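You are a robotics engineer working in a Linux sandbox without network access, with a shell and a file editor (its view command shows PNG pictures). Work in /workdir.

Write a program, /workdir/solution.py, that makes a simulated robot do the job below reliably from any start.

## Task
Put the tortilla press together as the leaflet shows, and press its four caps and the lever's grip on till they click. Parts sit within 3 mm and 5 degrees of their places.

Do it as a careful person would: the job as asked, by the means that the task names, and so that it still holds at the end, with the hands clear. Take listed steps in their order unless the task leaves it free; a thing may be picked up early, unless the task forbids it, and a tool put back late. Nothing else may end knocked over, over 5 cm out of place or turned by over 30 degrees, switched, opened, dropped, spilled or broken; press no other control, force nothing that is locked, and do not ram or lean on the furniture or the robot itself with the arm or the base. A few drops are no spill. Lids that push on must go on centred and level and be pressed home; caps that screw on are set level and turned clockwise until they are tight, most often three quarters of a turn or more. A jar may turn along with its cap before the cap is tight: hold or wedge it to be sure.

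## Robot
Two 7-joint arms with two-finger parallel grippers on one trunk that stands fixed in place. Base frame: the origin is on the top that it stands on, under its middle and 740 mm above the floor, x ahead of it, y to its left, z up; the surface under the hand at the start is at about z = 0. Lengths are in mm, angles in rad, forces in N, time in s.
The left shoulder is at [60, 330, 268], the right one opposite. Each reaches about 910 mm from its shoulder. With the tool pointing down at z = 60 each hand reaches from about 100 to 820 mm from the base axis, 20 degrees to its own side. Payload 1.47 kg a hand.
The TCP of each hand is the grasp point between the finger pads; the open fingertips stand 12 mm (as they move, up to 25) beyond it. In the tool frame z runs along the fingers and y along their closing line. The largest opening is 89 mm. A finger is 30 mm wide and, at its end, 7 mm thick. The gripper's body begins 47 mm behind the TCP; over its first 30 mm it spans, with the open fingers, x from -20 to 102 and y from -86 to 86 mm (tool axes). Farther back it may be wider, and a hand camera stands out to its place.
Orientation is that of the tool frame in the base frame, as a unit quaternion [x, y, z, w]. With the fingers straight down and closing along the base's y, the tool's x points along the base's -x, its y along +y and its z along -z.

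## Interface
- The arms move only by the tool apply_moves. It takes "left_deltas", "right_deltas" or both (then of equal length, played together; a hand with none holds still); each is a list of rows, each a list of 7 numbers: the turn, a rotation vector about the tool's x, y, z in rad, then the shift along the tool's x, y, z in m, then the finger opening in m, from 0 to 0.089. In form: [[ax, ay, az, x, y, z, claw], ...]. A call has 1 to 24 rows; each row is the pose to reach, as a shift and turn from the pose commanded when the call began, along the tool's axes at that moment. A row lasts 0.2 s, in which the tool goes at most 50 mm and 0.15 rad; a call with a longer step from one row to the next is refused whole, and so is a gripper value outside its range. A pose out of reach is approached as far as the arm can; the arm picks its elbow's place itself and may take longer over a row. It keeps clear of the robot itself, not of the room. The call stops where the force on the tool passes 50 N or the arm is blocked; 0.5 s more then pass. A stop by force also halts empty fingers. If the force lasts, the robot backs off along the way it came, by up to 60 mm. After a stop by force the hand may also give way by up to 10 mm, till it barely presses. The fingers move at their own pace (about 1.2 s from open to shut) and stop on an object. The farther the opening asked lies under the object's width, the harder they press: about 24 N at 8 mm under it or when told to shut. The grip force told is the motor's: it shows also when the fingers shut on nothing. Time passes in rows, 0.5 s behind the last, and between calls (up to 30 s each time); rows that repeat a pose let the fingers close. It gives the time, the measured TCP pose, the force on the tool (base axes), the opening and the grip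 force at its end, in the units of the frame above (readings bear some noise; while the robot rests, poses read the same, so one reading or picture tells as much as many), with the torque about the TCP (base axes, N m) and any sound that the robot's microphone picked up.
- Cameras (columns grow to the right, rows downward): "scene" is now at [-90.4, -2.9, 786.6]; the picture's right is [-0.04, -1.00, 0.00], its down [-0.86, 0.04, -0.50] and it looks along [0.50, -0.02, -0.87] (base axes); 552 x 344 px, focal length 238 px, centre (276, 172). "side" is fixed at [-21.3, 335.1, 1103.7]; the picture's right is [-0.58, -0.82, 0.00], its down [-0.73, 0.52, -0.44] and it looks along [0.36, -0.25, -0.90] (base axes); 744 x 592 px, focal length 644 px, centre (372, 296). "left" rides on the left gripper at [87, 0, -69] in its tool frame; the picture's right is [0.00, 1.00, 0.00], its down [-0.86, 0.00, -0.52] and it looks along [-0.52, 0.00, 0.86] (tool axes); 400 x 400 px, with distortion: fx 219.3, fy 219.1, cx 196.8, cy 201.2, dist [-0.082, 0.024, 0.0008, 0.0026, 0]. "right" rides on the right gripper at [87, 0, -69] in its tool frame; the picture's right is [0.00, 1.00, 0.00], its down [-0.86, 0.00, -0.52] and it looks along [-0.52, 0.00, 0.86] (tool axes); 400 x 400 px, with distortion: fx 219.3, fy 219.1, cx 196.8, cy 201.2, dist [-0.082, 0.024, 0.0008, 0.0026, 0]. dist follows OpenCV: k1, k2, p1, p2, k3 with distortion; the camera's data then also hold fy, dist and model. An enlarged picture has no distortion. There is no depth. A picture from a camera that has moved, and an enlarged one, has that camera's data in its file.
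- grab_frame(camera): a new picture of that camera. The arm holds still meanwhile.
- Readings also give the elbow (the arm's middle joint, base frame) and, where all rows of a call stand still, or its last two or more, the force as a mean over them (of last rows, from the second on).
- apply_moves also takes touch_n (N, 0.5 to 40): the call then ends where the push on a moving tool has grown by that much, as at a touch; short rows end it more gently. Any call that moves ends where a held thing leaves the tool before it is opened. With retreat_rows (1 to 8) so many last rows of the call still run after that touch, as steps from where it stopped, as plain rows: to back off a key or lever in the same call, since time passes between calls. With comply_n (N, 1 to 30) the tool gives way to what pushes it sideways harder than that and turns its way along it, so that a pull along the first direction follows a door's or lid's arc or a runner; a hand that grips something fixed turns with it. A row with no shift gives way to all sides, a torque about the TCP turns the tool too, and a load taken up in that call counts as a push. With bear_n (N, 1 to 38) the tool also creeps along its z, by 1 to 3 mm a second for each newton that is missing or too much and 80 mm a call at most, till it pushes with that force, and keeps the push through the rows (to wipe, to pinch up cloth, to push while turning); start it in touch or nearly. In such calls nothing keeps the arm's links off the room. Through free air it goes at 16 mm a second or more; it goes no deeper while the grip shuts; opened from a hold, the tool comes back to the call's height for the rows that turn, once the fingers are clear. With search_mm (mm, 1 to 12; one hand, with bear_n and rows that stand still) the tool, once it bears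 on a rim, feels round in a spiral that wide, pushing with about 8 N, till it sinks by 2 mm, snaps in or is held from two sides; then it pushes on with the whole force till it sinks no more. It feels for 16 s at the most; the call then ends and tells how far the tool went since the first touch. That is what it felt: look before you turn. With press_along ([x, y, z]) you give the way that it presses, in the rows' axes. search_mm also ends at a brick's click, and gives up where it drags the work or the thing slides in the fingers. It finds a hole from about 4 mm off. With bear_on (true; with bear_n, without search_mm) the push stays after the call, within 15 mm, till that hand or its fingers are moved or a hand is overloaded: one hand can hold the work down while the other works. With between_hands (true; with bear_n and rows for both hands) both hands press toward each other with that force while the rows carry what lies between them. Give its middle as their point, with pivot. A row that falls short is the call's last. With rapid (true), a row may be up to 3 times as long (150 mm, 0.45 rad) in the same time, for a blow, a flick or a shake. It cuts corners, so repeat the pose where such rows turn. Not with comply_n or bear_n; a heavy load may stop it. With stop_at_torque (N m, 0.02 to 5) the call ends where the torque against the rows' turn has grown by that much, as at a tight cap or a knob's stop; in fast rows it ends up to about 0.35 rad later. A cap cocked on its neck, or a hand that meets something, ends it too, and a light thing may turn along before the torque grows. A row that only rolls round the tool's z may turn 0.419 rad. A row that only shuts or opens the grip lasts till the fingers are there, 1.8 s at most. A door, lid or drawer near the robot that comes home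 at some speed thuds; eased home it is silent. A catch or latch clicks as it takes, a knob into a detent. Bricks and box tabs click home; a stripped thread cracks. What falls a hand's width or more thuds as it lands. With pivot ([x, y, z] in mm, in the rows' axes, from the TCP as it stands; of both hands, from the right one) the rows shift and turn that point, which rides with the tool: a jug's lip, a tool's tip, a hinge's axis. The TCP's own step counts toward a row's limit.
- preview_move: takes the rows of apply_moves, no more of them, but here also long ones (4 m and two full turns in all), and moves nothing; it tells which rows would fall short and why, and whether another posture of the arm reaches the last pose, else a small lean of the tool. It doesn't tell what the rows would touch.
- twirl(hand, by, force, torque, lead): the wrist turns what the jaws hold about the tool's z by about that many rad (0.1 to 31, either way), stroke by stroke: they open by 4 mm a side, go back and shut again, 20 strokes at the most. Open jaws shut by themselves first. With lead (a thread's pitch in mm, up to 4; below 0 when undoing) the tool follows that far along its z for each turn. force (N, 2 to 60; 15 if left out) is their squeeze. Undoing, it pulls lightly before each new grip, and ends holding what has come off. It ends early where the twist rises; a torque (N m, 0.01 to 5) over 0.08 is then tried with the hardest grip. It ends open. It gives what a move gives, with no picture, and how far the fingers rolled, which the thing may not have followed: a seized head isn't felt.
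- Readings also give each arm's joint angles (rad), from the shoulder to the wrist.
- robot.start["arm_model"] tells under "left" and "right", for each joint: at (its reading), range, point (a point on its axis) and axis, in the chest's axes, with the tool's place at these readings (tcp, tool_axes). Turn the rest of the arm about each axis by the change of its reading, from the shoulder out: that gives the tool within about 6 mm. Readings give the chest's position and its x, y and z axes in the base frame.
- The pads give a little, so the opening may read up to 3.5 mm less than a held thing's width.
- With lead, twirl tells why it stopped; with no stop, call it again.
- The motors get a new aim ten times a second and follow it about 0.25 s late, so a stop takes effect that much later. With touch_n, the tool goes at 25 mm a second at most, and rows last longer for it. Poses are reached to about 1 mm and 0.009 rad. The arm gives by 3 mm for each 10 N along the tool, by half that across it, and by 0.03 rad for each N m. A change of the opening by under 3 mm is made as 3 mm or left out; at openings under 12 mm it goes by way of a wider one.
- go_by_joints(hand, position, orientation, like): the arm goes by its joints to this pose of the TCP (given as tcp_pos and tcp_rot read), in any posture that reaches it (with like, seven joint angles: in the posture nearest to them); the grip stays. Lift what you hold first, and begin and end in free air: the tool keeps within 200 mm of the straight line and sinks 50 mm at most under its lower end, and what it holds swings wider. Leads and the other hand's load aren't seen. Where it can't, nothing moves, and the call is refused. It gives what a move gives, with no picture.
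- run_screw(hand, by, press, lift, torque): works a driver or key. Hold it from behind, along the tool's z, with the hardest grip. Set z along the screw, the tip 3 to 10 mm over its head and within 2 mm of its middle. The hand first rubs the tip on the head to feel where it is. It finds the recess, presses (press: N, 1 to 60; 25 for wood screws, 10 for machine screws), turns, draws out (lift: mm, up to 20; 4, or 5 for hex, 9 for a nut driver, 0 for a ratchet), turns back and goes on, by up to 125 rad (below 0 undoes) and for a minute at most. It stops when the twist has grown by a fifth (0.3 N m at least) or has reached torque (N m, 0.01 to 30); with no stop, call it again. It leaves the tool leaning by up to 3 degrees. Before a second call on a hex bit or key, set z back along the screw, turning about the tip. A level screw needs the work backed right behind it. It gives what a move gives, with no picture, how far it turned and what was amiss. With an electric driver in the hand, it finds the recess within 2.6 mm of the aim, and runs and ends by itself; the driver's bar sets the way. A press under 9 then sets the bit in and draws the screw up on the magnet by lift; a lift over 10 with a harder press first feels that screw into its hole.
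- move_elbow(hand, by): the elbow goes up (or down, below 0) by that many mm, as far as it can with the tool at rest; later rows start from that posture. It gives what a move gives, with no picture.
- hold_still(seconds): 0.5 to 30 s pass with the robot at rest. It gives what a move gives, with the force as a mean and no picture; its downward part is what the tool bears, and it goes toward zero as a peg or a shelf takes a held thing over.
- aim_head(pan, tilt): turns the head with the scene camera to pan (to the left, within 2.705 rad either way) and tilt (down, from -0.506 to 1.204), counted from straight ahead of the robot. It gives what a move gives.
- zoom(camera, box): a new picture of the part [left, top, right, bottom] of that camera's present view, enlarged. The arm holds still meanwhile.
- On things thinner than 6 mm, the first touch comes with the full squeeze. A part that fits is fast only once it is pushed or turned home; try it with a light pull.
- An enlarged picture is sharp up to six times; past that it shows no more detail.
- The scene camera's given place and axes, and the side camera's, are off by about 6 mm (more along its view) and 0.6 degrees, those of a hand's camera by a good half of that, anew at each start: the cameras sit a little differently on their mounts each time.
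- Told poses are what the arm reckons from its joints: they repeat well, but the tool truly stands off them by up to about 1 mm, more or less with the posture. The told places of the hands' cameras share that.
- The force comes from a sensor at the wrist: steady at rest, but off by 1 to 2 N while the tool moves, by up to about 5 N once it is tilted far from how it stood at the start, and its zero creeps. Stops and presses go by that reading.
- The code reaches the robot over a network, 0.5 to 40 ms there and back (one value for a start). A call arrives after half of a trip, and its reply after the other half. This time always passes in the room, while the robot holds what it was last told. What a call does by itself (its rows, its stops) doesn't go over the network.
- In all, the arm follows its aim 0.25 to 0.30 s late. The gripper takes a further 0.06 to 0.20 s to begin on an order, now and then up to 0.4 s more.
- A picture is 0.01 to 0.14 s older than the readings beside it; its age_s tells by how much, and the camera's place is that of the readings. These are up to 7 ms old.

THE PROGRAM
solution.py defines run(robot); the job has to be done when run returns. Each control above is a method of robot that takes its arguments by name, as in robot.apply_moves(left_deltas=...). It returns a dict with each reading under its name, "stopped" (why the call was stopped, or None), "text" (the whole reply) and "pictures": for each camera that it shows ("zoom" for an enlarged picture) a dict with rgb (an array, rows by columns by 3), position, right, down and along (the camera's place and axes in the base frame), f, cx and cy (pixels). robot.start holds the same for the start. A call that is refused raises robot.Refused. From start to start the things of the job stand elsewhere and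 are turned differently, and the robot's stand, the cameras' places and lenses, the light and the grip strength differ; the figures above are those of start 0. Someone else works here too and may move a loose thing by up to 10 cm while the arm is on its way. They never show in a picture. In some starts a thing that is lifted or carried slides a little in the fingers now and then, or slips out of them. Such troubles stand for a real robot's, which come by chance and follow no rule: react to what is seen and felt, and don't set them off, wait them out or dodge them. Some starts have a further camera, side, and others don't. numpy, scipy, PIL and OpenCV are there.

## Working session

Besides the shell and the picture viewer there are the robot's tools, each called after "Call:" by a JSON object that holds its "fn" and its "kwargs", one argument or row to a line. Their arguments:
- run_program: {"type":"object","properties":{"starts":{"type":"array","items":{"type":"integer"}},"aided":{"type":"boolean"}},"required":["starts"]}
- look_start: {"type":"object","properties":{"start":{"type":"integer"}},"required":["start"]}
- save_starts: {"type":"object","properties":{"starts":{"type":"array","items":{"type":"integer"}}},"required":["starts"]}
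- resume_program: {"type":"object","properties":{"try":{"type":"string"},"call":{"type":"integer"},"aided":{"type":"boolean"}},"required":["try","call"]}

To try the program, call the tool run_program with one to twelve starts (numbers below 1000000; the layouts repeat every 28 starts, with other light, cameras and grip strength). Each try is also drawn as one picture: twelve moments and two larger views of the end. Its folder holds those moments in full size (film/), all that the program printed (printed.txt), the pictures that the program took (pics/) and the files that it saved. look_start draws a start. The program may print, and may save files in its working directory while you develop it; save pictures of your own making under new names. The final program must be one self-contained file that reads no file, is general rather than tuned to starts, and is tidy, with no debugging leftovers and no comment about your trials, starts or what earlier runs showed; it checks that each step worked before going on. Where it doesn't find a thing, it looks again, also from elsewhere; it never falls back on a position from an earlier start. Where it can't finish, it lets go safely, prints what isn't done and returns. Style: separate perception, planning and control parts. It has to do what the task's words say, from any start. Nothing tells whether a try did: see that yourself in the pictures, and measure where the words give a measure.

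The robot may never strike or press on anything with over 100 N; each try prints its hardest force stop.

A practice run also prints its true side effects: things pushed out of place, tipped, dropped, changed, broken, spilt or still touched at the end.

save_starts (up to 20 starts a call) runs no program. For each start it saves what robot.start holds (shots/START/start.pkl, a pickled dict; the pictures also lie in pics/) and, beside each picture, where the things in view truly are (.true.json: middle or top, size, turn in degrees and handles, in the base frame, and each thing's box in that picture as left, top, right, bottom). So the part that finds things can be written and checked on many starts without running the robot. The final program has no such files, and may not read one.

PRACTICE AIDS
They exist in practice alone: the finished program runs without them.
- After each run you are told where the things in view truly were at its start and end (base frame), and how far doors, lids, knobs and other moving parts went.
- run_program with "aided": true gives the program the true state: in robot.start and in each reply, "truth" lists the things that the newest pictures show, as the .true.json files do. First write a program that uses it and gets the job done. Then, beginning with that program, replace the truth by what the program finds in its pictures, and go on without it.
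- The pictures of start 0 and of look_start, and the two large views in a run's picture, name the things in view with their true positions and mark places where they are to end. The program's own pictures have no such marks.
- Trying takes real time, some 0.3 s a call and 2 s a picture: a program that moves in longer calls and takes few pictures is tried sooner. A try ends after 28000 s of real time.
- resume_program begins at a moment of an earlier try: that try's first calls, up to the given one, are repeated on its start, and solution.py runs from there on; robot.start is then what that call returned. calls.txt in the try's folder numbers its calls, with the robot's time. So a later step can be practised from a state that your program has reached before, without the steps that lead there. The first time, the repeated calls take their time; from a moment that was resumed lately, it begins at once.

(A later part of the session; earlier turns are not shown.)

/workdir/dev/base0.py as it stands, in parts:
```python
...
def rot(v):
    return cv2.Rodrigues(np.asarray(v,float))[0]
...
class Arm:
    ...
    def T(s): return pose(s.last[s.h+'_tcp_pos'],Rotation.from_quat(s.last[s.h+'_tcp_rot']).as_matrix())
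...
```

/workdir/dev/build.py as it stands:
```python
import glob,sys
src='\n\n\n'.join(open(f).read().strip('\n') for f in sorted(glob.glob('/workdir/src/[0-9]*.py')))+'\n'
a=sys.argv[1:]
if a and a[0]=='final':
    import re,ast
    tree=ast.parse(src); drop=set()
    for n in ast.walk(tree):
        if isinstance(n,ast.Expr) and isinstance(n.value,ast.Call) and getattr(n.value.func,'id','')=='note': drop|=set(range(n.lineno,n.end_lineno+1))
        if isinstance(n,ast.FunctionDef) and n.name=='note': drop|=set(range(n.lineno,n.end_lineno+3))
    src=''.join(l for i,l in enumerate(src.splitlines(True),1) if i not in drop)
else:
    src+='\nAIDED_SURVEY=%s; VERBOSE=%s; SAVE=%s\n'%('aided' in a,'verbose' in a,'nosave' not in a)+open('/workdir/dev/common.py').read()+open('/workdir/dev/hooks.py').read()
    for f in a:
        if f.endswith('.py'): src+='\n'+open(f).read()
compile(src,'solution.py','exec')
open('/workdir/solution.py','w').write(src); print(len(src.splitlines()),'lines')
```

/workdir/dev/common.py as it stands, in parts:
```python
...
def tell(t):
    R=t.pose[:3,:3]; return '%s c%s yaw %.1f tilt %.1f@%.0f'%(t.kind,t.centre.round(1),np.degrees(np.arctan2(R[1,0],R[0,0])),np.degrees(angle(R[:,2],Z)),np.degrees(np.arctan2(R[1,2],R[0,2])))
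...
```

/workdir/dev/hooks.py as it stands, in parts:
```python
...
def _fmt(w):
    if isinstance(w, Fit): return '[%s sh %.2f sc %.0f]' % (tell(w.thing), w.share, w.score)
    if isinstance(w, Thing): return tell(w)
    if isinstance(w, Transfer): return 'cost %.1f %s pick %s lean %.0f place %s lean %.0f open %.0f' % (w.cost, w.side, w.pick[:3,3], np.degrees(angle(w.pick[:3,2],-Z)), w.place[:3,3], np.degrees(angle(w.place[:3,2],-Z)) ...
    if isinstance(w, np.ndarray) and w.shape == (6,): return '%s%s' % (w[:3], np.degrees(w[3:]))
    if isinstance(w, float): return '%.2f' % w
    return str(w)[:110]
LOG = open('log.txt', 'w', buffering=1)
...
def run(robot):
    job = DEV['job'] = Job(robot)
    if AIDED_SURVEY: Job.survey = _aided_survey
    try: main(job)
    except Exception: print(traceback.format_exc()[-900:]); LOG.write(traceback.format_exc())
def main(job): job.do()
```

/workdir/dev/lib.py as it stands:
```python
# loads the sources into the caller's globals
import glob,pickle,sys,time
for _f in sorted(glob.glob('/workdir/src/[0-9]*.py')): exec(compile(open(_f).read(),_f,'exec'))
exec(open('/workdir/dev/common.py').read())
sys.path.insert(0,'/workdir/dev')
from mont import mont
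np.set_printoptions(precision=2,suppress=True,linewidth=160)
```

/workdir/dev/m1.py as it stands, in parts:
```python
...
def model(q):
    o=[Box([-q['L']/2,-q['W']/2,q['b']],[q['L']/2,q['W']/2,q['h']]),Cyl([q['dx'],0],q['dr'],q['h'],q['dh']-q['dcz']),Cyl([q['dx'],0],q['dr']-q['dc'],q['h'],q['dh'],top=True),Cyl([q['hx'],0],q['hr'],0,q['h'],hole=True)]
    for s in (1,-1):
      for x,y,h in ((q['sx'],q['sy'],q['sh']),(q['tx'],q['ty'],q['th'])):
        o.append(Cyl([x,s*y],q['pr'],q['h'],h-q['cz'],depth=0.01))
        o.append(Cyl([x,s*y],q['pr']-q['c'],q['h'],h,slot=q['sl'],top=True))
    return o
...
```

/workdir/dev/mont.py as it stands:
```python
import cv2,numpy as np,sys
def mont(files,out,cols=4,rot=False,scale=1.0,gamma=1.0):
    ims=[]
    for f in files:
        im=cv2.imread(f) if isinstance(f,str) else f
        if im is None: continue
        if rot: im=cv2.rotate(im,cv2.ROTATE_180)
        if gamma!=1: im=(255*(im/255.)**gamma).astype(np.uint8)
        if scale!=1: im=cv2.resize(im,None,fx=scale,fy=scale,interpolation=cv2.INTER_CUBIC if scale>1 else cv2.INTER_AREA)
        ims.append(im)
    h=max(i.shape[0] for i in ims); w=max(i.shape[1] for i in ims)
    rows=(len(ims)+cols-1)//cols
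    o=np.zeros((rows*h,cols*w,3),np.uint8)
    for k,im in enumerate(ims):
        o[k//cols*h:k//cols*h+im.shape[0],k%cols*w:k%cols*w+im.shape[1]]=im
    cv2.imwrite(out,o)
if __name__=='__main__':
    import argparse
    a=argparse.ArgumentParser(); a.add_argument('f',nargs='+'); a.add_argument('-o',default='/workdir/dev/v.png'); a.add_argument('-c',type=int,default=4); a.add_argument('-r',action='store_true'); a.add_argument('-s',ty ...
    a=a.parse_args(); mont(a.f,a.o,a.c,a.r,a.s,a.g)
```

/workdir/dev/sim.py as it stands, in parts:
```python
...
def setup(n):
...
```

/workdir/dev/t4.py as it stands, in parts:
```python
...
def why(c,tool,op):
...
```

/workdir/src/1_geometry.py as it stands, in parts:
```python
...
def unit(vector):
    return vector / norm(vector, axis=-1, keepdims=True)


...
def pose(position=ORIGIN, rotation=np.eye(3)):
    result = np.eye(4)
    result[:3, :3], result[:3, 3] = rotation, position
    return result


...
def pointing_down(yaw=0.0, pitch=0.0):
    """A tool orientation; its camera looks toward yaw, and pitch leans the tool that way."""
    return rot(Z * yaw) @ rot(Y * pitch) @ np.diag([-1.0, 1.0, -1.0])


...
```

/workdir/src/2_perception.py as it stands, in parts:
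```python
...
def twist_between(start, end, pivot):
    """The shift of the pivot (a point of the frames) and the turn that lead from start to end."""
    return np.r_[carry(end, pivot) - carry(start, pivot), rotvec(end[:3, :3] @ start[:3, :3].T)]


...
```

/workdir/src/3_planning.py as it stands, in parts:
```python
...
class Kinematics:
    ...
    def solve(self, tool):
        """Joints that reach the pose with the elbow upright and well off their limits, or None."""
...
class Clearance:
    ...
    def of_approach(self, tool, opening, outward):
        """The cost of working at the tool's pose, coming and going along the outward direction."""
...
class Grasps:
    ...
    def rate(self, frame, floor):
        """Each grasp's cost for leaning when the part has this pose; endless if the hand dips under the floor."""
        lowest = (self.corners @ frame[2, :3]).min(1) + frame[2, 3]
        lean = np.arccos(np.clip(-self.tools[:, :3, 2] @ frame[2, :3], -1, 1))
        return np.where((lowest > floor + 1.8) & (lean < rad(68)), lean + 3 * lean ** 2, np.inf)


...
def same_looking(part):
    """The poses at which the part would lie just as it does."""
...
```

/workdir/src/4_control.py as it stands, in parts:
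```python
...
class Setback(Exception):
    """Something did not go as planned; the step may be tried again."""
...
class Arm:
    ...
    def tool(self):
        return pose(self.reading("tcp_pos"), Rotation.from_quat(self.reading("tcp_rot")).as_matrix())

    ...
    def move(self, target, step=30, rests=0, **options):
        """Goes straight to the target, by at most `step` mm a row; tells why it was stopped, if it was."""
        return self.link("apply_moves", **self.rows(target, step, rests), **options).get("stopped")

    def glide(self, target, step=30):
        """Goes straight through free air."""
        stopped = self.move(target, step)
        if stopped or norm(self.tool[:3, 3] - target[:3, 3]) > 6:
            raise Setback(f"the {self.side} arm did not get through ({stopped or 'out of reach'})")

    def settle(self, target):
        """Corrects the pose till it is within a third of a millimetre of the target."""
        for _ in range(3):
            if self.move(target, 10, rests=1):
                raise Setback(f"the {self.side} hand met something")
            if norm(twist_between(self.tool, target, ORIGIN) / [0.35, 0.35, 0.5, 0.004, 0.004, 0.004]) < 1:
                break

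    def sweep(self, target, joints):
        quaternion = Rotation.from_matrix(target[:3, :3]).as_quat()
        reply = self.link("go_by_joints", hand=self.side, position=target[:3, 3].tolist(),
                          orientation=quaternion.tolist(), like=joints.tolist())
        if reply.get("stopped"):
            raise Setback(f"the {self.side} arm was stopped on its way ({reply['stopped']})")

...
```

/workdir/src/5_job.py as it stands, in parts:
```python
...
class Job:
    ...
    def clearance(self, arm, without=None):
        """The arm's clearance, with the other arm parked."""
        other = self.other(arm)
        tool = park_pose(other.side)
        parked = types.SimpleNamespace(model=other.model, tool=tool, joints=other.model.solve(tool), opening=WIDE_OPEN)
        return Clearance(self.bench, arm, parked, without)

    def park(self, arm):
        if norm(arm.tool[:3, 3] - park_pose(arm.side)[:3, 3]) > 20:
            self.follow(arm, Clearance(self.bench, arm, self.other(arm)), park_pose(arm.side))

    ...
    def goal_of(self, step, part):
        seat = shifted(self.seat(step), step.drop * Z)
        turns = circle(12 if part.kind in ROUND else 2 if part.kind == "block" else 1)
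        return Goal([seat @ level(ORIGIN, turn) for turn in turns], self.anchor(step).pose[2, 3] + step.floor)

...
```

```bash
cd /workdir && cat > dev/t5.py <<'E'
exec(open('/workdir/dev/t4.py').read().split("if __name__=='__main__':\n  for n,kind")[0])
for n,kind in ((0,'pin'),(3,'pin'),(22,'pin'),(2,'pin')):
    job=setup(n); p=[t for t in job.bench.loose if t.kind==kind][0]; print(n,tell(p))
    for side in ('right',):
        a=job.arms[side]; c=job.clearance(a,p); d=p.centre-a.model.points[0]; az=np.arctan2(d[1],d[0])
        for yaw,pitch in ((az+np.pi,-15),(az+np.pi,-30),(az,30),(az+np.pi-.8,-30),(az+np.pi+.8,-30)):
            R=pointing_down(yaw,rad(pitch)); print('  ',side,round(np.degrees(yaw-az)),pitch,why(c,pose(p.centre+Z*10-R[:,2]*25,R),32))
E
python3 dev/t5.py
```

```text
0 pin c[ 188. -326.   14.] yaw -86.0 tilt 0.0@0
   right 180 -15 ik
   right 180 -30 q[ 0.  -0.3  0.   2.9  0.   1.  -0. ] link lever 120 wall 166 apart 455 hand 26 [250.  57. 230.] fing 5 [235.  57. 224.]
   right 0 30 ik
   right 134 -30 q[-0.3 -0.4  0.   3.   0.3  1.   0.2] link block 141 wall 160 apart 486 hand 48 [181.  53. 270.] fing 8 [209.  45. 251.]
   right 226 -30 q[ 0.4 -0.4  0.   3.  -0.3  1.  -0.2] link base 105 wall 153 apart 385 hand 6 [277.  53. 197.] fing 9 [276.  45. 187.]
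3 pin c[ 156. -212.   14.] yaw -73.0 tilt 0.0@0
   right 180 -15 ik
   right 180 -30 q[ 0.9 -0.2  0.   2.9 -0.   1.   0. ] link mast 66 wall 87 apart 288 hand -3 [286.  82.  94.] fing 17 [284.  82.  79.]
   right 0 30 ik
   right 134 -30 q[ 0.6 -0.3  0.   2.9  0.3  1.   0.3] link mast 113 wall 58 apart 351 hand 36 [257.  52. 120.] fing 17 [243.  44. 119.]
   right 226 -30 q[ 1.2 -0.3  0.   2.9 -0.3  1.  -0.3] link mast 65 wall 90 apart 233 hand 42 [311.  52.  40.] fing 13 [293.  44.  77.]
22 pin c[ 113. -140.   14.] yaw -89.0 tilt 0.0@0
   right 180 -15 q[ 1.3 -0.3  0.   2.9  0.   0.8 -0. ] link mast 64 wall 85 apart 230 hand 40 [358. 103.  35.] fing 9 [368. 125.  40.]
   right 180 -30 q[ 1.3 -0.1  0.   2.7  0.   1.  -0. ] link mast 18 wall 142 apart 171 hand 36 [387. 127.  15.] fing 6 [370. 127.  36.]
   right 0 30 ik
   right 134 -30 q[ 1.  -0.1  0.   2.8  0.3  1.   0.3] link mast 58 wall 122 apart 248 hand 17 [349.  96.  41.] fing 5 [341.  87.  40.]
   right 226 -30 q[ 1.6 -0.1  0.   2.8 -0.3  1.  -0.3] link mast -27 wall 128 apart 170 hand 48 [374.  96. -27.] fing 11 [366.  87.  40.]
2 pin c[ 82. -83.   8.] yaw -70.0 tilt 0.0@0
   right 180 -15 q[ 1.5 -0.1  0.   2.8 -0.   0.8  0. ] link mast 18 wall 176 apart 164 hand 55 [467. 153. -12.] fing 7 [479. 176.  -6.]
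   right 180 -30 q[ 1.5  0.1  0.   2.5 -0.   1.   0. ] link mast -38 wall 224 apart 97 hand 28 [499. 158. -24.] fing 8 [480. 178. -23.]
   right 0 30 ik
   right 134 -30 q[1.2 0.  0.  2.6 0.3 1.  0.3] link mast 36 wall 210 apart 179 hand 18 [433. 146.  -3.] fing 0 [459. 137. -13.]
   right 226 -30 q[ 1.7  0.   0.   2.6 -0.3  1.  -0.3] link mast -68 wall 210 apart 138 hand 42 [471. 146. -48.] fing 8 [470. 137.  -3.]
```

```bash
cd /workdir && cat > dev/t5.py <<'E'
exec(open('/workdir/dev/t4.py').read().split("if __name__=='__main__':\n  for n,kind")[0])
job=setup(0); p=[t for t in job.bench.loose if t.kind=='pin'][0]; g=grasps_of('pin'); goal=job.goal_of(STEPS[0],p)
r=g.rate(goal.poses[0],goal.floor); pit=np.round(np.degrees(np.arctan2(g.tools[:,0,2],-g.tools[:,2,2])))
for a in np.unique(pit):
    k=np.where((pit==a)&np.isfinite(r))[0]
    if len(k):
        i=k[np.argmin(g.costs[k])]; print(a,len(k),g.costs[i],r[i],g.tools[i][:3,3])
        if a in(30,-30):
            for side in SIDES:
                c=job.clearance(job.arms[side],p); print([round(c.of_approach(f@g.tools[i],22,unit(Z-(f@g.tools[i])[:3,2])),1) for f in goal.poses])
            print([round(c.of_approach(f@g.tools[i],32,-(f@g.tools[i])[:3,2]),1) for f in same_looking(p)])
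E
python3 dev/t5.py
```

```text
-45.0 1 4.0649999999999995 2.6359489886017027 [ 9.19  0.   45.66]
-30.0 2 3.635 1.3460658090224114 [ 1.86  0.   46.72]
[inf, inf, inf, inf, inf, inf, inf, inf, inf, inf, inf, inf]
[inf, inf, inf, inf, inf, inf, inf, inf, inf, inf, inf, inf]
[inf, inf, inf, inf, inf, inf, inf, inf, inf, inf, inf, inf, inf, inf, inf, inf]
-15.0 8 2.865 0.4674161461551775 [ 0.8   0.   45.68]
0.0 54 0.5900000000000001 0.0 [ 0.   0.  42.5]
15.0 8 2.865 0.4674161461551775 [-0.8   0.   45.68]
30.0 2 3.635 1.3460658090224114 [-1.86  0.   46.72]
[inf, inf, inf, inf, inf, inf, inf, inf, inf, inf, inf, inf]
[inf, inf, inf, inf, inf, inf, inf, inf, inf, inf, inf, inf]
[inf, inf, inf, inf, inf, inf, 0.2, 0.1, 0.1, 0.1, 0.7, inf, inf, inf, inf, inf]
```

```bash
cd /workdir
python3 dev/build.py aided verbose
```

```text
1373 lines
```

Call:
{"fn": "run_program", "kwargs": {
  "starts": [8],
  "aided": true
}}

```text
start 8: the program ran to its end; ended at 87 s after 62 calls; force stops 0; side effects: none; picture: runs/009_start8/film.png
truly, at the start (base frame, mm): press base middle [372.0, 29.0, 61.0], turned -90.0 degrees; thickness pin middle [172.0, -75.0, 14.0], turned -132.0 degrees; press leaf middle [383.0, 268.0, 31.0], turned 0.0 degrees; wear block middle [398.0, -326.0, 11.0], turned 100.0 degrees; press lever middle [369.0, -170.0, 36.0], turned 0.0 degrees; post cap middle [208.0, 203.0, 19.0], turned 135.0 degrees; post cap middle [253.0, 120.0, 19.0], turned 17.0 degrees; post cap middle [182.0, 52.0, 14.0], turned 143.0 degrees; post cap middle [176.0, -199.0, 13.0], turned 150.0 degrees; lever grip middle [510.0, -295.0, 18.0], turned 57.0 degrees; press board middle [352.0, 42.0, 14.0], turned -90.0 degrees; leaflet middle [633.0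, 335.0, 133.0], turned -89.0 degrees
truly, at the end (base frame, mm): press base middle [372.0, 30.0, 61.0], turned -90.0 degrees; thickness pin middle [372.0, -53.0, 43.0], turned 51.0 degrees; press leaf middle [383.0, 268.0, 31.0], turned 0.0 degrees; wear block middle [398.0, -326.0, 11.0], turned 100.0 degrees; press lever middle [369.0, -170.0, 36.0], turned 0.0 degrees; post cap middle [208.0, 203.0, 19.0], turned 135.0 degrees; post cap middle [253.0, 120.0, 19.0], turned 17.0 degrees; post cap middle [182.0, 52.0, 14.0], turned 144.0 degrees; post cap middle [176.0, -199.0, 13.0], turned 150.0 degrees; lever grip middle [510.0, -295.0, 18.0], turned 57.0 degrees; press board middle [352.0, 42.0, 14.0], turned -90.0 degrees
t11 c2 v0 STEP thickness pin
t33 c20 v6 calibrate [base c[373.2  30.   62. ] yaw -89.7 tilt 0.2@-166 sh 0.57 sc 2567] [-4.5 -0.8 -3.9][ 0.1 -0.2  0. ]
t42 c27 v8 examine [pin c[172.9 -74.2  13.4] yaw -0.0 tilt 0.1@-177 sh 0.91 sc 141]
t42 c27 v8 plan cost 1.0 right pick [172.9 -74.2  42.4] lean 0 place [373.5 -52.5  80.4] lean 0 open 32
t49 c31 v9 before pick [pin c[172.6 -74.5  13.3] yaw -0.0 tilt 0.1@-173 sh 0.97 sc 77] [-0.3 -0.3 -0. ]
t68 c48 v10 hold [pin c[372.7 -52.2  68.6] yaw -179.7 tilt 0.7@140 sh 0.83 sc 37] [ 0.2 -0.1  0.5][-0.2  0.2  0. ]
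t68 c48 v10 anchor [base c[371.5  30.7  62. ] yaw -89.6 tilt 0.2@-167 sh 0.79 sc 115] [-1.6  0.7  0. ]
t71 c52 v10 inserted None 10.03 [ 0.  -0.6 -0.4]
t81 c59 v10 touch stopped in row 10 (right hand): the force on the tool changed by as much as was asked; the commanded pose now  0.10 [ 0.3 -0.7  0.6]
t83 c60 v10 press 10 0.09 [-1.5 -2.5 10.2] 0
t85 c61 v10 press 20 -0.01 [-5.8 -6.4 21.7] 0
Traceback (most recent call last):
  File "solution.py", line 1371, in run
    try: main(job)
         ~~~~^^^^^
  File "solution.py", line 1373, in main
    def main(job): job.do()
                   ~~~~~~^^
  File "solution.py", line 1287, in do
    self.attempt(step)
    ~~~~~~~~~~~~^^^^^^
  File "solution.py", line 1278, in attempt
    self.press(arm, step)
    ~~~~~~~~~~^^^^^^^^^^^
  File "solution.py", line 1240, in press
    arm.glide(shifted(target, 35 * up), 8)
    ~~~~~~~~~^^^^^^^^^^^^^^^^^^^^^^^^^^^^^
  File "solution.py", line 980, in glide
    raise Setback(f"the {self.side} arm did not get through ({stopped or 'out of reach'})")
<run_path>.Setback: the right arm did not get through (out of reach)
```

```bash
cd /workdir && wc -l src/*; cd runs/009_start8; sed -n '52p;59,62p' replies.txt | sed 's/left_[a-z_ ]*: [^|]*| //g; s/chest [a-z]*: [^|]*| //g' | cut -c1-1100; ls *.jpg; python3 ../../dev/mont.py fit003* fit004* fit005* -c 3
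```

```text
  321 src/1_geometry.py
  245 src/2_perception.py
  336 src/3_planning.py
  104 src/4_control.py
  284 src/5_job.py
 1290 total
52 apply_moves t: 71.3 | right_tcp_pos: [372.8, -52.1, 81.5] | right_tcp_rot: [1.0, 0.004, 0.001, -0.005] | right_force: [0.0, -0.6, -0.4] | right_ft_torque: [0.06, 0.0, 0.01] | right_grip_width: 15.8 | right_grasp_force: 21.8 | right_joint angles: [0.675, 0.075, 0.051, 2.428, 0.003, 0.632, 0.714] | right_elbow: [116.1, -282.0, 556.1] | right joints allow a turn about the tool's z of: [2.269, -3.665] | head pan, tilt: [-0.124, 1.068]
59 apply_moves t: 80.9 | right_tcp_pos: [373.8, -52.1, 80.5] | right_tcp_rot: [1.0, 0.003, 0.002, -0.001] | right_force: [0.3, -0.7, 0.6] | right_ft_torque: [0.1, 0.02, 0.0] | right_grip_width: 0.0 | right_grasp_force: 21.0 | right_joint angles: [0.667, 0.08, 0.058, 2.423, -0.009, 0.635, 0.724] | right_elbow: [117.9, -281.1, 555.9] | right joints allow a turn about the tool's z of: [2.269, -3.84] | head pan, tilt: [-0.124, 1.068] | stopped in row 10 (right hand): the force on the tool changed by as much as was asked; the commanded pose now lies on the row's line, as far along as the tool got
60 apply_moves t: 83.0 | right_tcp_pos: [374.6, -51.3, 80.5] | right_tcp_rot: [1.0, 0.004, 0.003, -0.003] | right_force: [-1.5, -2.5, 10.2] | right_mean force: [-1.72, -2.51, 9.73] | right_ft_torque: [0.03, 0.11, 0.02] | right_grip_width: 0.0 | right_grasp_force: 18.4 | right_joint angles: [0.667, 0.082, 0.058, 2.421, -0.009, 0.632, 0.723] | right_elbow: [118.1, -279.9, 556.0] | right joints allow a turn about the tool's z of: [2.269, -3.84] | head pan, tilt: [-0.124, 1.068]
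61 apply_moves t: 85.2 | right_tcp_pos: [374.7, -51.3, 80.4] | right_tcp_rot: [1.0, 0.004, 0.003, -0.002] | right_force: [-5.8, -6.4, 21.7] | right_mean force: [-5.06, -5.68, 19.45] | right_ft_torque: [-0.05, 0.23, 0.02] | right_grip_width: 0.0 | right_grasp_force: 19.2 | right_joint angles: [0.665, 0.084, 0.059, 2.419, -0.009, 0.632, 0.723] | right_elbow: [118.1, -279.9, 556.0] | right joints allow a turn about the tool's z of: [2.269, -3.84] | head pan, tilt: [-0.124, 1.068]
62 apply_moves t: 86.8 | right_tcp_pos: [373.0, -53.6, 106.0] | right_tcp_rot: [1.0, 0.004, 0.002, -0.002] | right_force: [0.0, -0.7, 0.2] | right_ft_torque: [0.11, -0.01, -0.02] | right_grip_width: 0.0 | right_grasp_force: 20.2 | right_joint angles: [0.661, 0.016, 0.061, 2.41, -0.002, 0.71, 0.717] | right_elbow: [102.9, -292.1, 560.0] | right joints allow a turn about the tool's z of: [2.269, -3.665] | head pan, tilt: [-0.124, 1.068]
fit001_v6_calibrate.jpg
fit002_v8_examine.jpg
fit003_v9_before_pick.jpg
fit004_v10_hold.jpg
fit005_v10_anchor.jpg
```

View /workdir/dev/v.png

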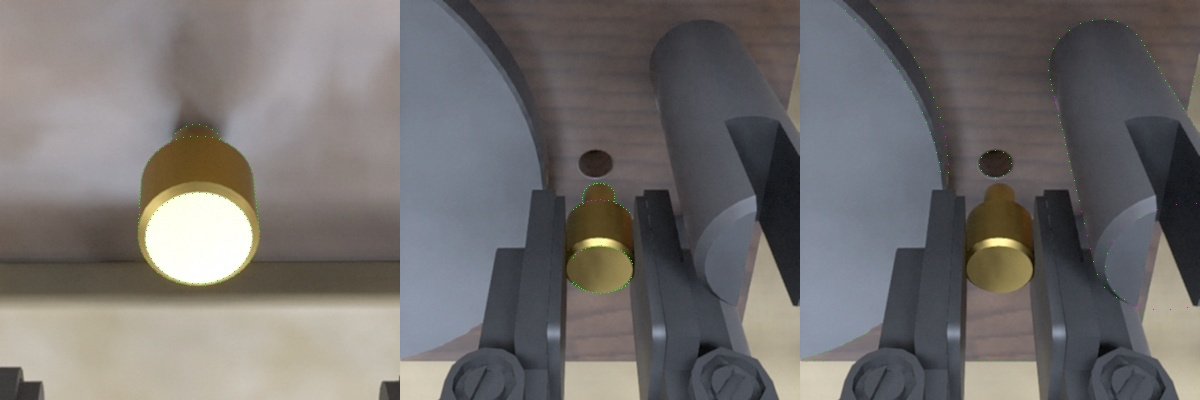

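```bash
cd /workdir && python3 - <<'E'
s=open('/workdir/src/4_control.py').read()
old=s[s.index("        stopped = self.move(target, step)\n"):s.index("    def settle")]
s=s.replace(old,'''        for _ in range(2):
            stopped = self.move(target, step)
            if stopped:
                break
            if norm(self.tool[:3, 3] - target[:3, 3]) < 4:
                return
        raise Setback(f"the {self.side} arm did not get through ({stopped or 'out of reach'})")

''')
open('/workdir/src/4_control.py','w').write(s)
s=open('/workdir/dev/hooks.py').read()
s=s.replace("    return str(w)[:110]","    if isinstance(w, str) and 'as much as was asked' in w: return 'TOUCH'\n    return str(w)[:110]")
s=s.replace("print(traceback.format_exc()[-900:])","print(traceback.format_exc()[-400:])")
open('/workdir/dev/hooks.py','w').write(s)
E
python3 dev/build.py aided
```

```text
1378 lines
```

Call:
{"fn": "run_program", "kwargs": {
  "starts": [8],
  "aided": true
}}

```text
start 8: the program ran to its end; ended at 516 s after 399 calls; force stops 0; side effects: press cap3 is still touched; picture: runs/010_start8/film.png
truly, at the start (base frame, mm): press base middle [372.0, 29.0, 61.0], turned -90.0 degrees; thickness pin middle [172.0, -75.0, 14.0], turned -132.0 degrees; press leaf middle [383.0, 268.0, 31.0], turned 0.0 degrees; wear block middle [398.0, -326.0, 11.0], turned 100.0 degrees; press lever middle [369.0, -170.0, 36.0], turned 0.0 degrees; post cap middle [208.0, 203.0, 19.0], turned 135.0 degrees; post cap middle [253.0, 120.0, 19.0], turned 17.0 degrees; post cap middle [182.0, 52.0, 14.0], turned 143.0 degrees; post cap middle [176.0, -199.0, 13.0], turned 150.0 degrees; lever grip middle [510.0, -295.0, 18.0], turned 57.0 degrees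; press board middle [352.0, 42.0, 14.0], turned -90.0 degrees; leaflet middle [633.0, 335.0, 133.0], turned -89.0 degrees
truly, at the end (base frame, mm): press base middle [372.0, 30.0, 61.0], turned -90.0 degrees; thickness pin middle [406.0, -44.0, 50.0], turned 66.0 degrees; press leaf middle [373.0, 41.0, 64.0], turned -90.0 degrees; wear block middle [373.0, 32.0, 73.0], turned -90.0 degrees; press lever middle [373.0, 41.0, 100.0], turned -90.0 degrees; post cap middle [333.0, 136.0, 76.0], turned 44.0 degrees; post cap middle [413.0, 135.0, 76.0], turned -78.0 degrees; post cap middle [402.0, -78.0, 108.0], turned -35.0 degrees; post cap middle [176.0, -198.0, 48.0], turned 150.0 degrees; lever grip middle [510.0, -295.0, 18.0], turned 57.0 degrees; press board middle [353.0, 42.0, 14.0], turned -90.0 degrees
ld)
    ~~~~~~~~~~~^^^^^^^^^^^^^^^^^^^^^^^^^^^^^^^^^^^^^^^^^^^^^^^^^^^^^^^^^^^^^^
  File "solution.py", line 1072, in travel
    self.follow(arm, self.clearance(arm), goal, held)
    ~~~~~~~~~~~^^^^^^^^^^^^^^^^^^^^^^^^^^^^^^^^^^^^^^
  File "solution.py", line 1077, in follow
    raise Setback(f"there is no free way for the {arm.side} arm")
<run_path>.Setback: there is no free way for the left arm
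```

```bash
cd /workdir; cut -c1-230 runs/010_start8/log.txt | sed -n '9,200p'
```

```text
t82 c58 v10 touch None -3.16 [-0.2 -0.8  0.1]
t84 c59 v10 press 10 -10.56 [-2.6 -5.  11.4] 0
t86 c60 v10 press 20 -13.86 [-3.4 -8.5 21.2] 0
t101 c75 v12 confirm [pin c[375.2 -49.2  33.8] yaw -89.9 tilt 0.2@171 sh 0.19 sc -35] [ 2.8  2.4 -8.1][-0. -0. -0.] [base c[372.1  30.   61.9] yaw -90.2 tilt 0.2@174 sh 0.76 sc 357] pin c[81.7  3.3 22.3] yaw 0.3 tilt 0.0@-115
t101 c75 v12 STEP leaf
t112 c82 v14 examine [leaf c[383.5 270.   29.5] yaw -0.1 tilt 0.5@-136 sh 0.53 sc 486]
t112 c82 v14 plan cost 0.1 right pick [379.4 269.9  52.6] lean 1 place [373.2  46.   87.5] lean 0 open 48
t118 c86 v15 before pick [leaf c[383.4 268.9  29.5] yaw 0.2 tilt 0.7@-125 sh 0.56 sc 248] [-0.2 -1.1  0. ]
t136 c103 v16 hold [leaf c[373.5  43.3  99.1] yaw -90.9 tilt 0.6@146 sh 0.55 sc 217] [-0.  -0.2 -0.4][-0.3 -0.2  0.5]
t136 c103 v16 anchor [base c[371.9  30.3  61.8] yaw -90.1 tilt 0.2@175 sh 0.43 sc 27] [-1.3 -0.2 -0. ]
t143 c108 v16 inserted None -0.88 [ 0.4 -0.4 -2.2]
t152 c117 v18 confirm [leaf c[373.1  41.5  63.6] yaw -89.8 tilt 1.3@-96 sh 0.52 sc 405] [ 1.2 -0.1 -0.9][1.4 0.1 0.3] [base c[372.9  30.8  61.8] yaw -90.2 tilt 0.2@-160 sh 0.50 sc 342] leaf c[-8.3  0.2 52.3] yaw 0.4 tilt 1.3@1
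t152 c117 v18 STEP cap 1 on the short posts
t159 c124 v20 examine [cap c[253.2 120.9  18.3] yaw -0.0 tilt 0.6@-147 sh 0.98 sc 140]
t159 c124 v20 plan cost 0.2 right pick [253.  120.8  38.7] lean 1 place [413.1 136.   93.8] lean 0 open 47
t165 c128 v21 before pick [cap c[253.1 121.   18.3] yaw -0.0 tilt 0.6@-148 sh 0.99 sc 72] [-0.1  0.2  0. ]
t181 c145 v22 hold [cap c[413.  136.9  98.4] yaw -89.8 tilt 0.1@-65 sh 0.93 sc 52] [ 0.4 -0.1 -0. ][-0.   0.1  0. ]
t181 c145 v22 anchor [base c[371.6  30.2  61.8] yaw -90.1 tilt 0.2@174 sh 0.78 sc 157] [-1.7 -0.3 -0. ]
t186 c150 v22 inserted TOUCH 7.66 [ 0.1 -0.9 -0.9]
t196 c157 v22 touch TOUCH 3.74 [ 0.2 -0.9 -0.3]
t198 c158 v22 press 10 3.34 [-4.2 -6.6 11.2] 0
t200 c159 v22 press 20 3.14 [-6.7 -9.3 20.3] 0
t202 c160 v22   ! apply_moves None {'heard': 'snap'}
t202 c160 v22 press 30 2.34 [-10.9 -14.7  30.3] 0
t204 c161 v22 press 38 2.34 [-14.2 -18.8  38.7] 0
t216 c170 v24 confirm [cap c[412.4 136.2  75.8] yaw -90.1 tilt 0.4@-8 sh 0.93 sc 172] [0.6 0.6 2.4][0.1 0.7 0. ] [base c[372.1  30.7  61.9] yaw -90.2 tilt 0.2@-172 sh 0.80 sc 365] cap c[-103.1   40.    64.3] yaw 0.1 tilt 0.7@88
t216 c170 v24 STEP cap 2 on the short posts
t222 c177 v26 examine [cap c[207.9 204.2  18.2] yaw 0.0 tilt 0.2@-69 sh 0.97 sc 139]
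t222 c177 v26 plan cost 0.6 right pick [208.  204.1  38.6] lean 0 place [333.1 136.   93.5] lean 0 open 47
t230 c181 v27 before pick [cap c[208.4 204.2  18.3] yaw -0.0 tilt 0.2@-86 sh 0.99 sc 72] [0.4 0.1 0. ]
t246 c198 v28 hold [cap c[333.1 136.   99.3] yaw -90.7 tilt 0.2@147 sh 0.92 sc 55] [ 0.6 -0.1  0.1][ 0.  -0.8  0. ]
t246 c198 v28 anchor [base c[371.8  30.5  61.8] yaw -90.1 tilt 0.2@175 sh 0.79 sc 185] [-1.4 -0.  -0. ]
t252 c203 v28 inserted TOUCH 3.20 [ 0.4 -1.6 -0.1]
t261 c210 v28 touch TOUCH 3.53 [ 0.2 -1.6 -0.3]
t263 c211 v28 press 10 3.23 [-2.3 -4.9  9.6] 0
t265 c212 v28   ! apply_moves None {'heard': 'snap'}
t265 c212 v28 press 20 2.43 [ -6.  -12.   19.8] 0
t267 c213 v28 press 30 2.33 [ -9.2 -17.4  30.6] 0
t269 c214 v28 press 38 2.33 [-11.3 -20.   38.7] 0
t283 c223 v30 confirm [cap c[332.6 136.7  75.5] yaw -90.1 tilt 0.2@-138 sh 0.94 sc 177] [0.7 0.7 2.3][0.2 0.  0. ] [base c[372.3  31.1  61.8] yaw -90.4 tilt 0.2@176 sh 0.78 sc 302] cap c[-102.8  -40.3   64.3] yaw 0.3 tilt 0.2@-2
t283 c223 v30 STEP wear block
t292 c230 v32 examine [block c[ 398.9 -326.3    9.5] yaw 99.9 tilt 0.6@38 sh 0.87 sc 345]
t292 c230 v32 plan cost 1.6 right pick [ 399.1 -326.2   37.9] lean 1 place [373.   31.7  99.8] lean 1 open 38
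t300 c234 v33 before pick [block c[ 399.1 -325.7    9.6] yaw 99.9 tilt 0.5@28 sh 0.87 sc 124] [0.2 0.7 0. ]
t318 c251 v34 hold [block c[372.9  30.7  97.4] yaw -89.6 tilt 0.7@-81 sh 0.88 sc 79] [-1.3 -0.1  0.3][ 0.  -0.7  0.2]
t318 c251 v34 anchor [leaf c[372.4  41.9  63.6] yaw -89.8 tilt 1.3@-96 sh 0.68 sc 196] [-0.7  0.4 -0. ]
t324 c256 v34 inserted TOUCH 0.54 [-0.4 -1.5 -0.5]
t336 c265 v36 confirm [block c[373.3  33.6  71.9] yaw -90.1 tilt 0.9@-139 sh 0.78 sc 238] [0.9 0.8 0.5][-0.8 -0.5 -0.3] [base c[372.5  31.2  61.8] yaw -90.2 tilt 0.2@171 sh 0.70 sc 191] block c[ 0.2  0.9 60.6] yaw 0.1 tilt 0.7@-35
t336 c265 v36 STEP lever
t362 c284 v42 calibrate [base c[372.3  30.8  62.1] yaw -90.2 tilt 0.2@49 sh 0.40 sc -68] [ 2.5 -2.4 -3.3][ 0.7  0.  -0.1]
t368 c291 v44 examine [lever c[ 369.8 -169.    36. ] yaw 0.2 tilt 0.9@-81 sh 0.53 sc 279]
t368 c291 v44 plan cost 0.1 left pick [ 374.9 -169.2   46.7] lean 1 place [372.5  36.4 110.5] lean 0 open 38
t374 c295 v45 before pick [lever c[ 369.9 -169.4   36. ] yaw 0.1 tilt 0.8@-98 sh 0.58 sc 148] [ 0.1 -0.4  0. ]
t393 c312 v46 hold [lever c[372.5  40.9 137. ] yaw -89.7 tilt 0.6@65 sh 0.67 sc 148] [-0.7 -0.   0.3][ 0.1  0.3 -0.4]
t393 c312 v46 anchor [base c[371.8  30.1  62.1] yaw -90.1 tilt 0.2@44 sh 0.59 sc 144] [-0.5 -0.7 -0. ]
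t400 c317 v46 inserted None 0.63 [-0.5  0.5  2.5]
t411 c326 v48 confirm [lever c[373.1  41.2 100.7] yaw -89.8 tilt 0.4@101 sh 0.56 sc 299] [1.8 0.5 1.4][-0.2 -0.2  0.3] [base c[372.2  30.6  62.2] yaw -90.1 tilt 0.0@-67 sh 0.48 sc 245] lever c[-8.2  0.9 89. ] yaw 0.4 tilt 0.4@-168
t411 c326 v48 STEP cap 1 on the tall posts
t422 c333 v50 examine [cap c[181.7  52.9  15. ] yaw -0.0 tilt 30.9@-180 sh 0.98 sc 192]
t422 c333 v50 plan cost 4.1 left pick [172.6  52.9  36.8] lean 16 place [398.8 -76.7 129.2] lean 15 open 47
t429 c337 v51 before pick [cap c[181.4  53.1  15. ] yaw -179.7 tilt 30.9@-180 sh 0.98 sc 97] [-0.4  0.2 -0. ]
t447 c352 v52 hold [cap c[401.2 -77.6 131.1] yaw 0.0 tilt 0.8@-41 sh 0.85 sc 47] [-0.1 -0.1  0.3][-0.1  0.3  0. ]
t447 c352 v52 anchor [base c[372.8  29.9  62.1] yaw -90.1 tilt 0.2@47 sh 0.61 sc 74] [ 0.4 -0.9  0. ]
t452 c357 v52 inserted TOUCH 4.97 [-0.5  0.2  0.7]
t461 c364 v52 touch TOUCH 2.68 [0.  0.4 0.8]
t463 c365 v52 press 10 2.38 [-3.7  4.7 11.1] 0
t465 c366 v52   ! apply_moves None {'heard': 'snap'}
t465 c366 v52 press 20 1.58 [-6.2  8.5 19.7] 0
t468 c367 v52 press 30 1.48 [-10.5  13.1  29. ] 0
t470 c368 v52 press 38 1.48 [-12.8  17.1  38.8] 0
t489 c377 v54 confirm [cap c[401.9 -77.8 108.7] yaw -90.1 tilt 0.4@-70 sh 0.86 sc 149] [-0.7 -0.1  2.9][ 0.5  0.  -0. ] [base c[372.3  29.8  62.1] yaw -90.2 tilt 0.2@29 sh 0.57 sc 123] cap c[110.1  29.7  97. ] yaw 0.0 tilt 0.5@-6
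t489 c377 v54 STEP cap 2 on the tall posts
t498 c384 v56 examine [cap c[ 176.4 -198.7   13.3] yaw 3.2 tilt 23.0@180 sh 0.98 sc 151]
t498 c384 v56 plan cost 5.8 left pick [ 167.4 -198.6   35.5] lean 7 place [341.7 -76.5 129.9] lean 30 open 47
t505 c388 v57 before pick [cap c[ 176.4 -198.6   13.3] yaw -0.1 tilt 23.0@180 sh 0.96 sc 54] [-0.  0. -0.]
Traceback (most recent call last):
  File "solution.py", line 1376, in run
    try: main(job)
         ~~~~^^^^^
  File "solution.py", line 1378, in main
    def main(job): job.do()
                   ~~~~~~^^
  File "solution.py", line 1291, in do
    self.attempt(step)
    ~~~~~~~~~~~~^^^^^^
  File "solution.py", line 1280, in attempt
    self.insert(arm, step, held, transfer.place)
    ~~~~~~~~~~~^^^^^^^^^^^^^^^^^^^^^^^^^^^^^^^^^
  File "solution.py", line 1210, in insert
    self.travel(arm, shifted(place, (step.entry - step.drop + 14) * Z), held)
    ~~~~~~~~~~~^^^^^^^^^^^^^^^^^^^^^^^^^^^^^^^^^^^^^^^^^^^^^^^^^^^^^^^^^^^^^^
  File "solution.py", line 1072, in travel
    self.follow(arm, self.clearance(arm), goal, held)
    ~~~~~~~~~~~^^^^^^^^^^^^^^^^^^^^^^^^^^^^^^^^^^^^^^
  File "solution.py", line 1077, in follow
    raise Setback(f"there is no free way for the {arm.side} arm")
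<run_path>.Setback: there is no free way for the left arm
```

```bash
cd /workdir/runs/010_start8; cut -c1-230 log.txt | head -8; sed -n '48,55p' replies.txt | sed 's/left_[a-z_ ]*: [^|]*| //g; s/chest [a-z]*: [^|]*| //g; s/right_joint.*//; s/right_//g' | cut -c1-250; python3 ../../dev/mont.py fit004* fit006* -c 2; ls film
```

```text
t11 c2 v0 STEP thickness pin
t37 c20 v6 calibrate [base c[373.3  30.5  61.8] yaw -90.0 tilt 0.2@177 sh 0.56 sc 2531] [-3.9 -0.8 -3.6][ 0.2 -0.4  0.3]
t45 c27 v8 examine [pin c[172.3 -74.4  12.9] yaw -0.1 tilt 0.6@-170 sh 0.95 sc 146]
t45 c27 v8 plan cost 1.0 right pick [172.  -74.5  41.9] lean 1 place [373.3 -52.   80.4] lean 0 open 32
t52 c31 v9 before pick [pin c[172.5 -74.5  12.9] yaw -0.0 tilt 0.6@-170 sh 0.97 sc 78] [ 0.3 -0.   0. ]
t70 c48 v10 hold [pin c[373.1 -51.5  68.5] yaw -179.7 tilt 0.5@-157 sh 0.86 sc 40] [-0.1 -0.1  0.4][-0.   0.5  0. ]
t70 c48 v10 anchor [base c[372.2  30.8  61.8] yaw -89.9 tilt 0.2@178 sh 0.77 sc 113] [-1.1  0.4 -0. ]
t74 c53 v10 inserted None 8.73 [-0.4 -0.7  0. ]
48 zoom 2.60 times; it has an f, cx and cy of its own
49 preview_move every row is in reach
50 apply_moves t: 71.2 | tcp_pos: [372.3, -51.6, 87.7] | tcp_rot: [1.0, 0.002, 0.002, 0.0] | force: [0.1, -0.9, 0.2] | ft_torque: [0.12, 0.0, 0.0] | grip_width: 15.8 | grasp_force: 21.2 | 
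51 apply_moves t: 72.2 | tcp_pos: [372.3, -51.6, 86.8] | tcp_rot: [1.0, -0.003, -0.004, 0.004] | force: [-0.3, -0.7, -0.1] | ft_torque: [0.08, -0.05, 0.0] | grip_width: 15.8 | grasp_force: 21.4 | 
52 apply_moves t: 73.1 | tcp_pos: [373.5, -51.9, 87.3] | tcp_rot: [1.0, 0.004, 0.002, 0.0] | force: [-0.3, -0.6, -0.1] | ft_torque: [0.09, -0.05, 0.01] | grip_width: 15.8 | grasp_force: 21.8 | 
53 apply_moves t: 74.5 | tcp_pos: [371.8, -51.4, 79.9] | tcp_rot: [1.0, 0.004, -0.004, 0.004] | force: [-0.4, -0.7, 0.0] | ft_torque: [0.09, -0.06, -0.02] | grip_width: 15.8 | grasp_force: 21.2 | 
54 apply_moves t: 75.4 | tcp_pos: [371.7, -51.5, 80.1] | tcp_rot: [1.0, 0.003, -0.004, 0.004] | force: [-0.3, -0.9, 0.1] | mean force: [-0.21, -0.77, 0.13] | ft_torque: [0.13, -0.04, -0.02] | grip_width: 21.6 | grasp_force: 0.1 | 
55 apply_moves t: 76.8 | tcp_pos: [372.2, -51.8, 120.6] | tcp_rot: [1.0, 0.003, -0.002, 0.003] | force: [-0.2, -0.4, -0.1] | ft_torque: [0.05, -0.03, 0.0] | grip_width: 21.6 | grasp_force: 0.1 | 
00_0s.png
01_27s.png
02_59s.png
03_82s.png
04_105s.png
05_132s.png
06_174s.png
07_215s.png
08_269s.png
09_335s.png
10_438s.png
11_516s.png
```

View /workdir/dev/v.png

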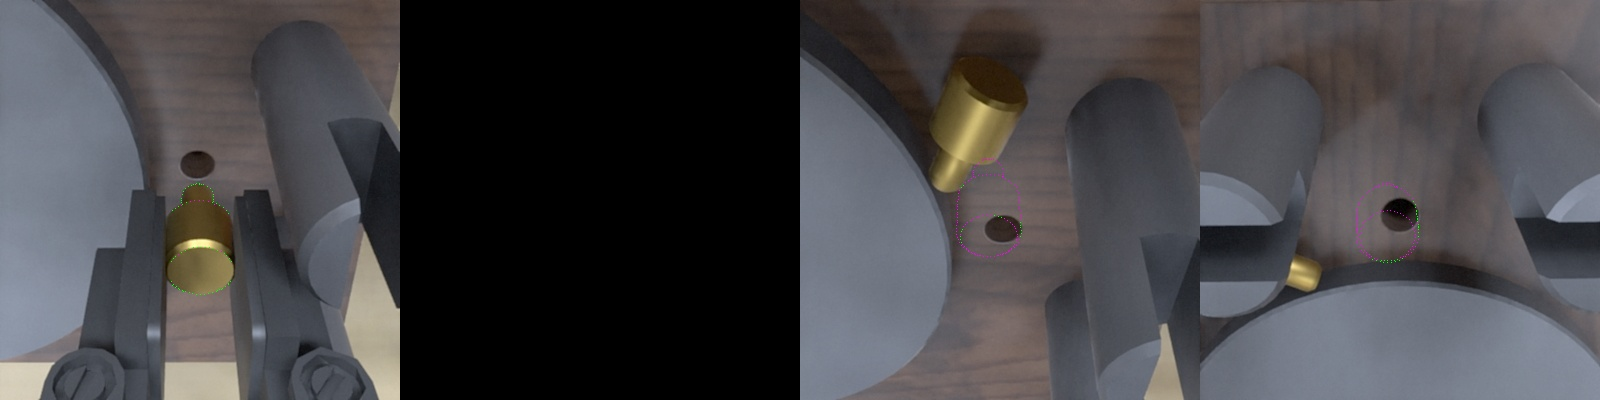

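```bash
cd /workdir
cat > dev/x1.py <<'E'
def main(job):
    a=job.arms['right']; job.park(job.arms['left']); T=pose([372,-50,230],pointing_down(np.pi-.3)); a.sweep(T,a.model.solve(T)); C=T.copy(); rs=np.random.RandomState(1)
    def show(tag): 
        e=twist_between(C,a.tool,ORIGIN); print(tag,e[:3],1000*e[3:])
    show('go'); job.link('hold_still',seconds=.5); show('hold'); job.link('hold_still',seconds=2); show('hold')
    def mv(d,n=1,rests=0,r=(0,0,0),**k):
        nonlocal C
        d=C[:3,:3].T@np.array(d,float); r=np.array(r,float)
        job.link('apply_moves',right_deltas=[[*map(float,np.r_[r,d/1000]*min(1,(i+1)/n)),.089] for i in range(n+rests)],**k); C=C@pose(d,rot(r))
    mv((0,0,0),1,2); show('zero')
    for d,n,rs_ in (((0,0,-10),1,0),((0,0,-10),1,2),((0,0,-10),5,0),((0,0,-10),5,2),((0,0,-10),10,0),((1,0,0),1,1),((1,0,0),1,1),((1,0,0),1,1),((-1,0,0),1,1),((-1,0,0),1,1),((0,.5,0),1,1),((0,.5,0),1,1),((0,-.5,0),1,1),((0,0,10),5,0),((0,0,10),5,0),((0,0,-5),5,0),((0,0,-5),5,0)):
        mv(d,n,rs_); show('%s n%d r%d'%(d,n,rs_))
    job.link('hold_still',seconds=2); show('hold')
    for r in ((.004,0,0),(.004,0,0),(-.004,0,0),(0,.004,0),(0,-.004,0),(0,0,.004)):
        mv((0,0,0),1,1,r); show('rot%s'%(r,))
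    for i in range(3): mv((0,0,-5),3,0,touch_n=5); show('touch')
E
python3 dev/build.py aided dev/x1.py
```

```text
1395 lines
```

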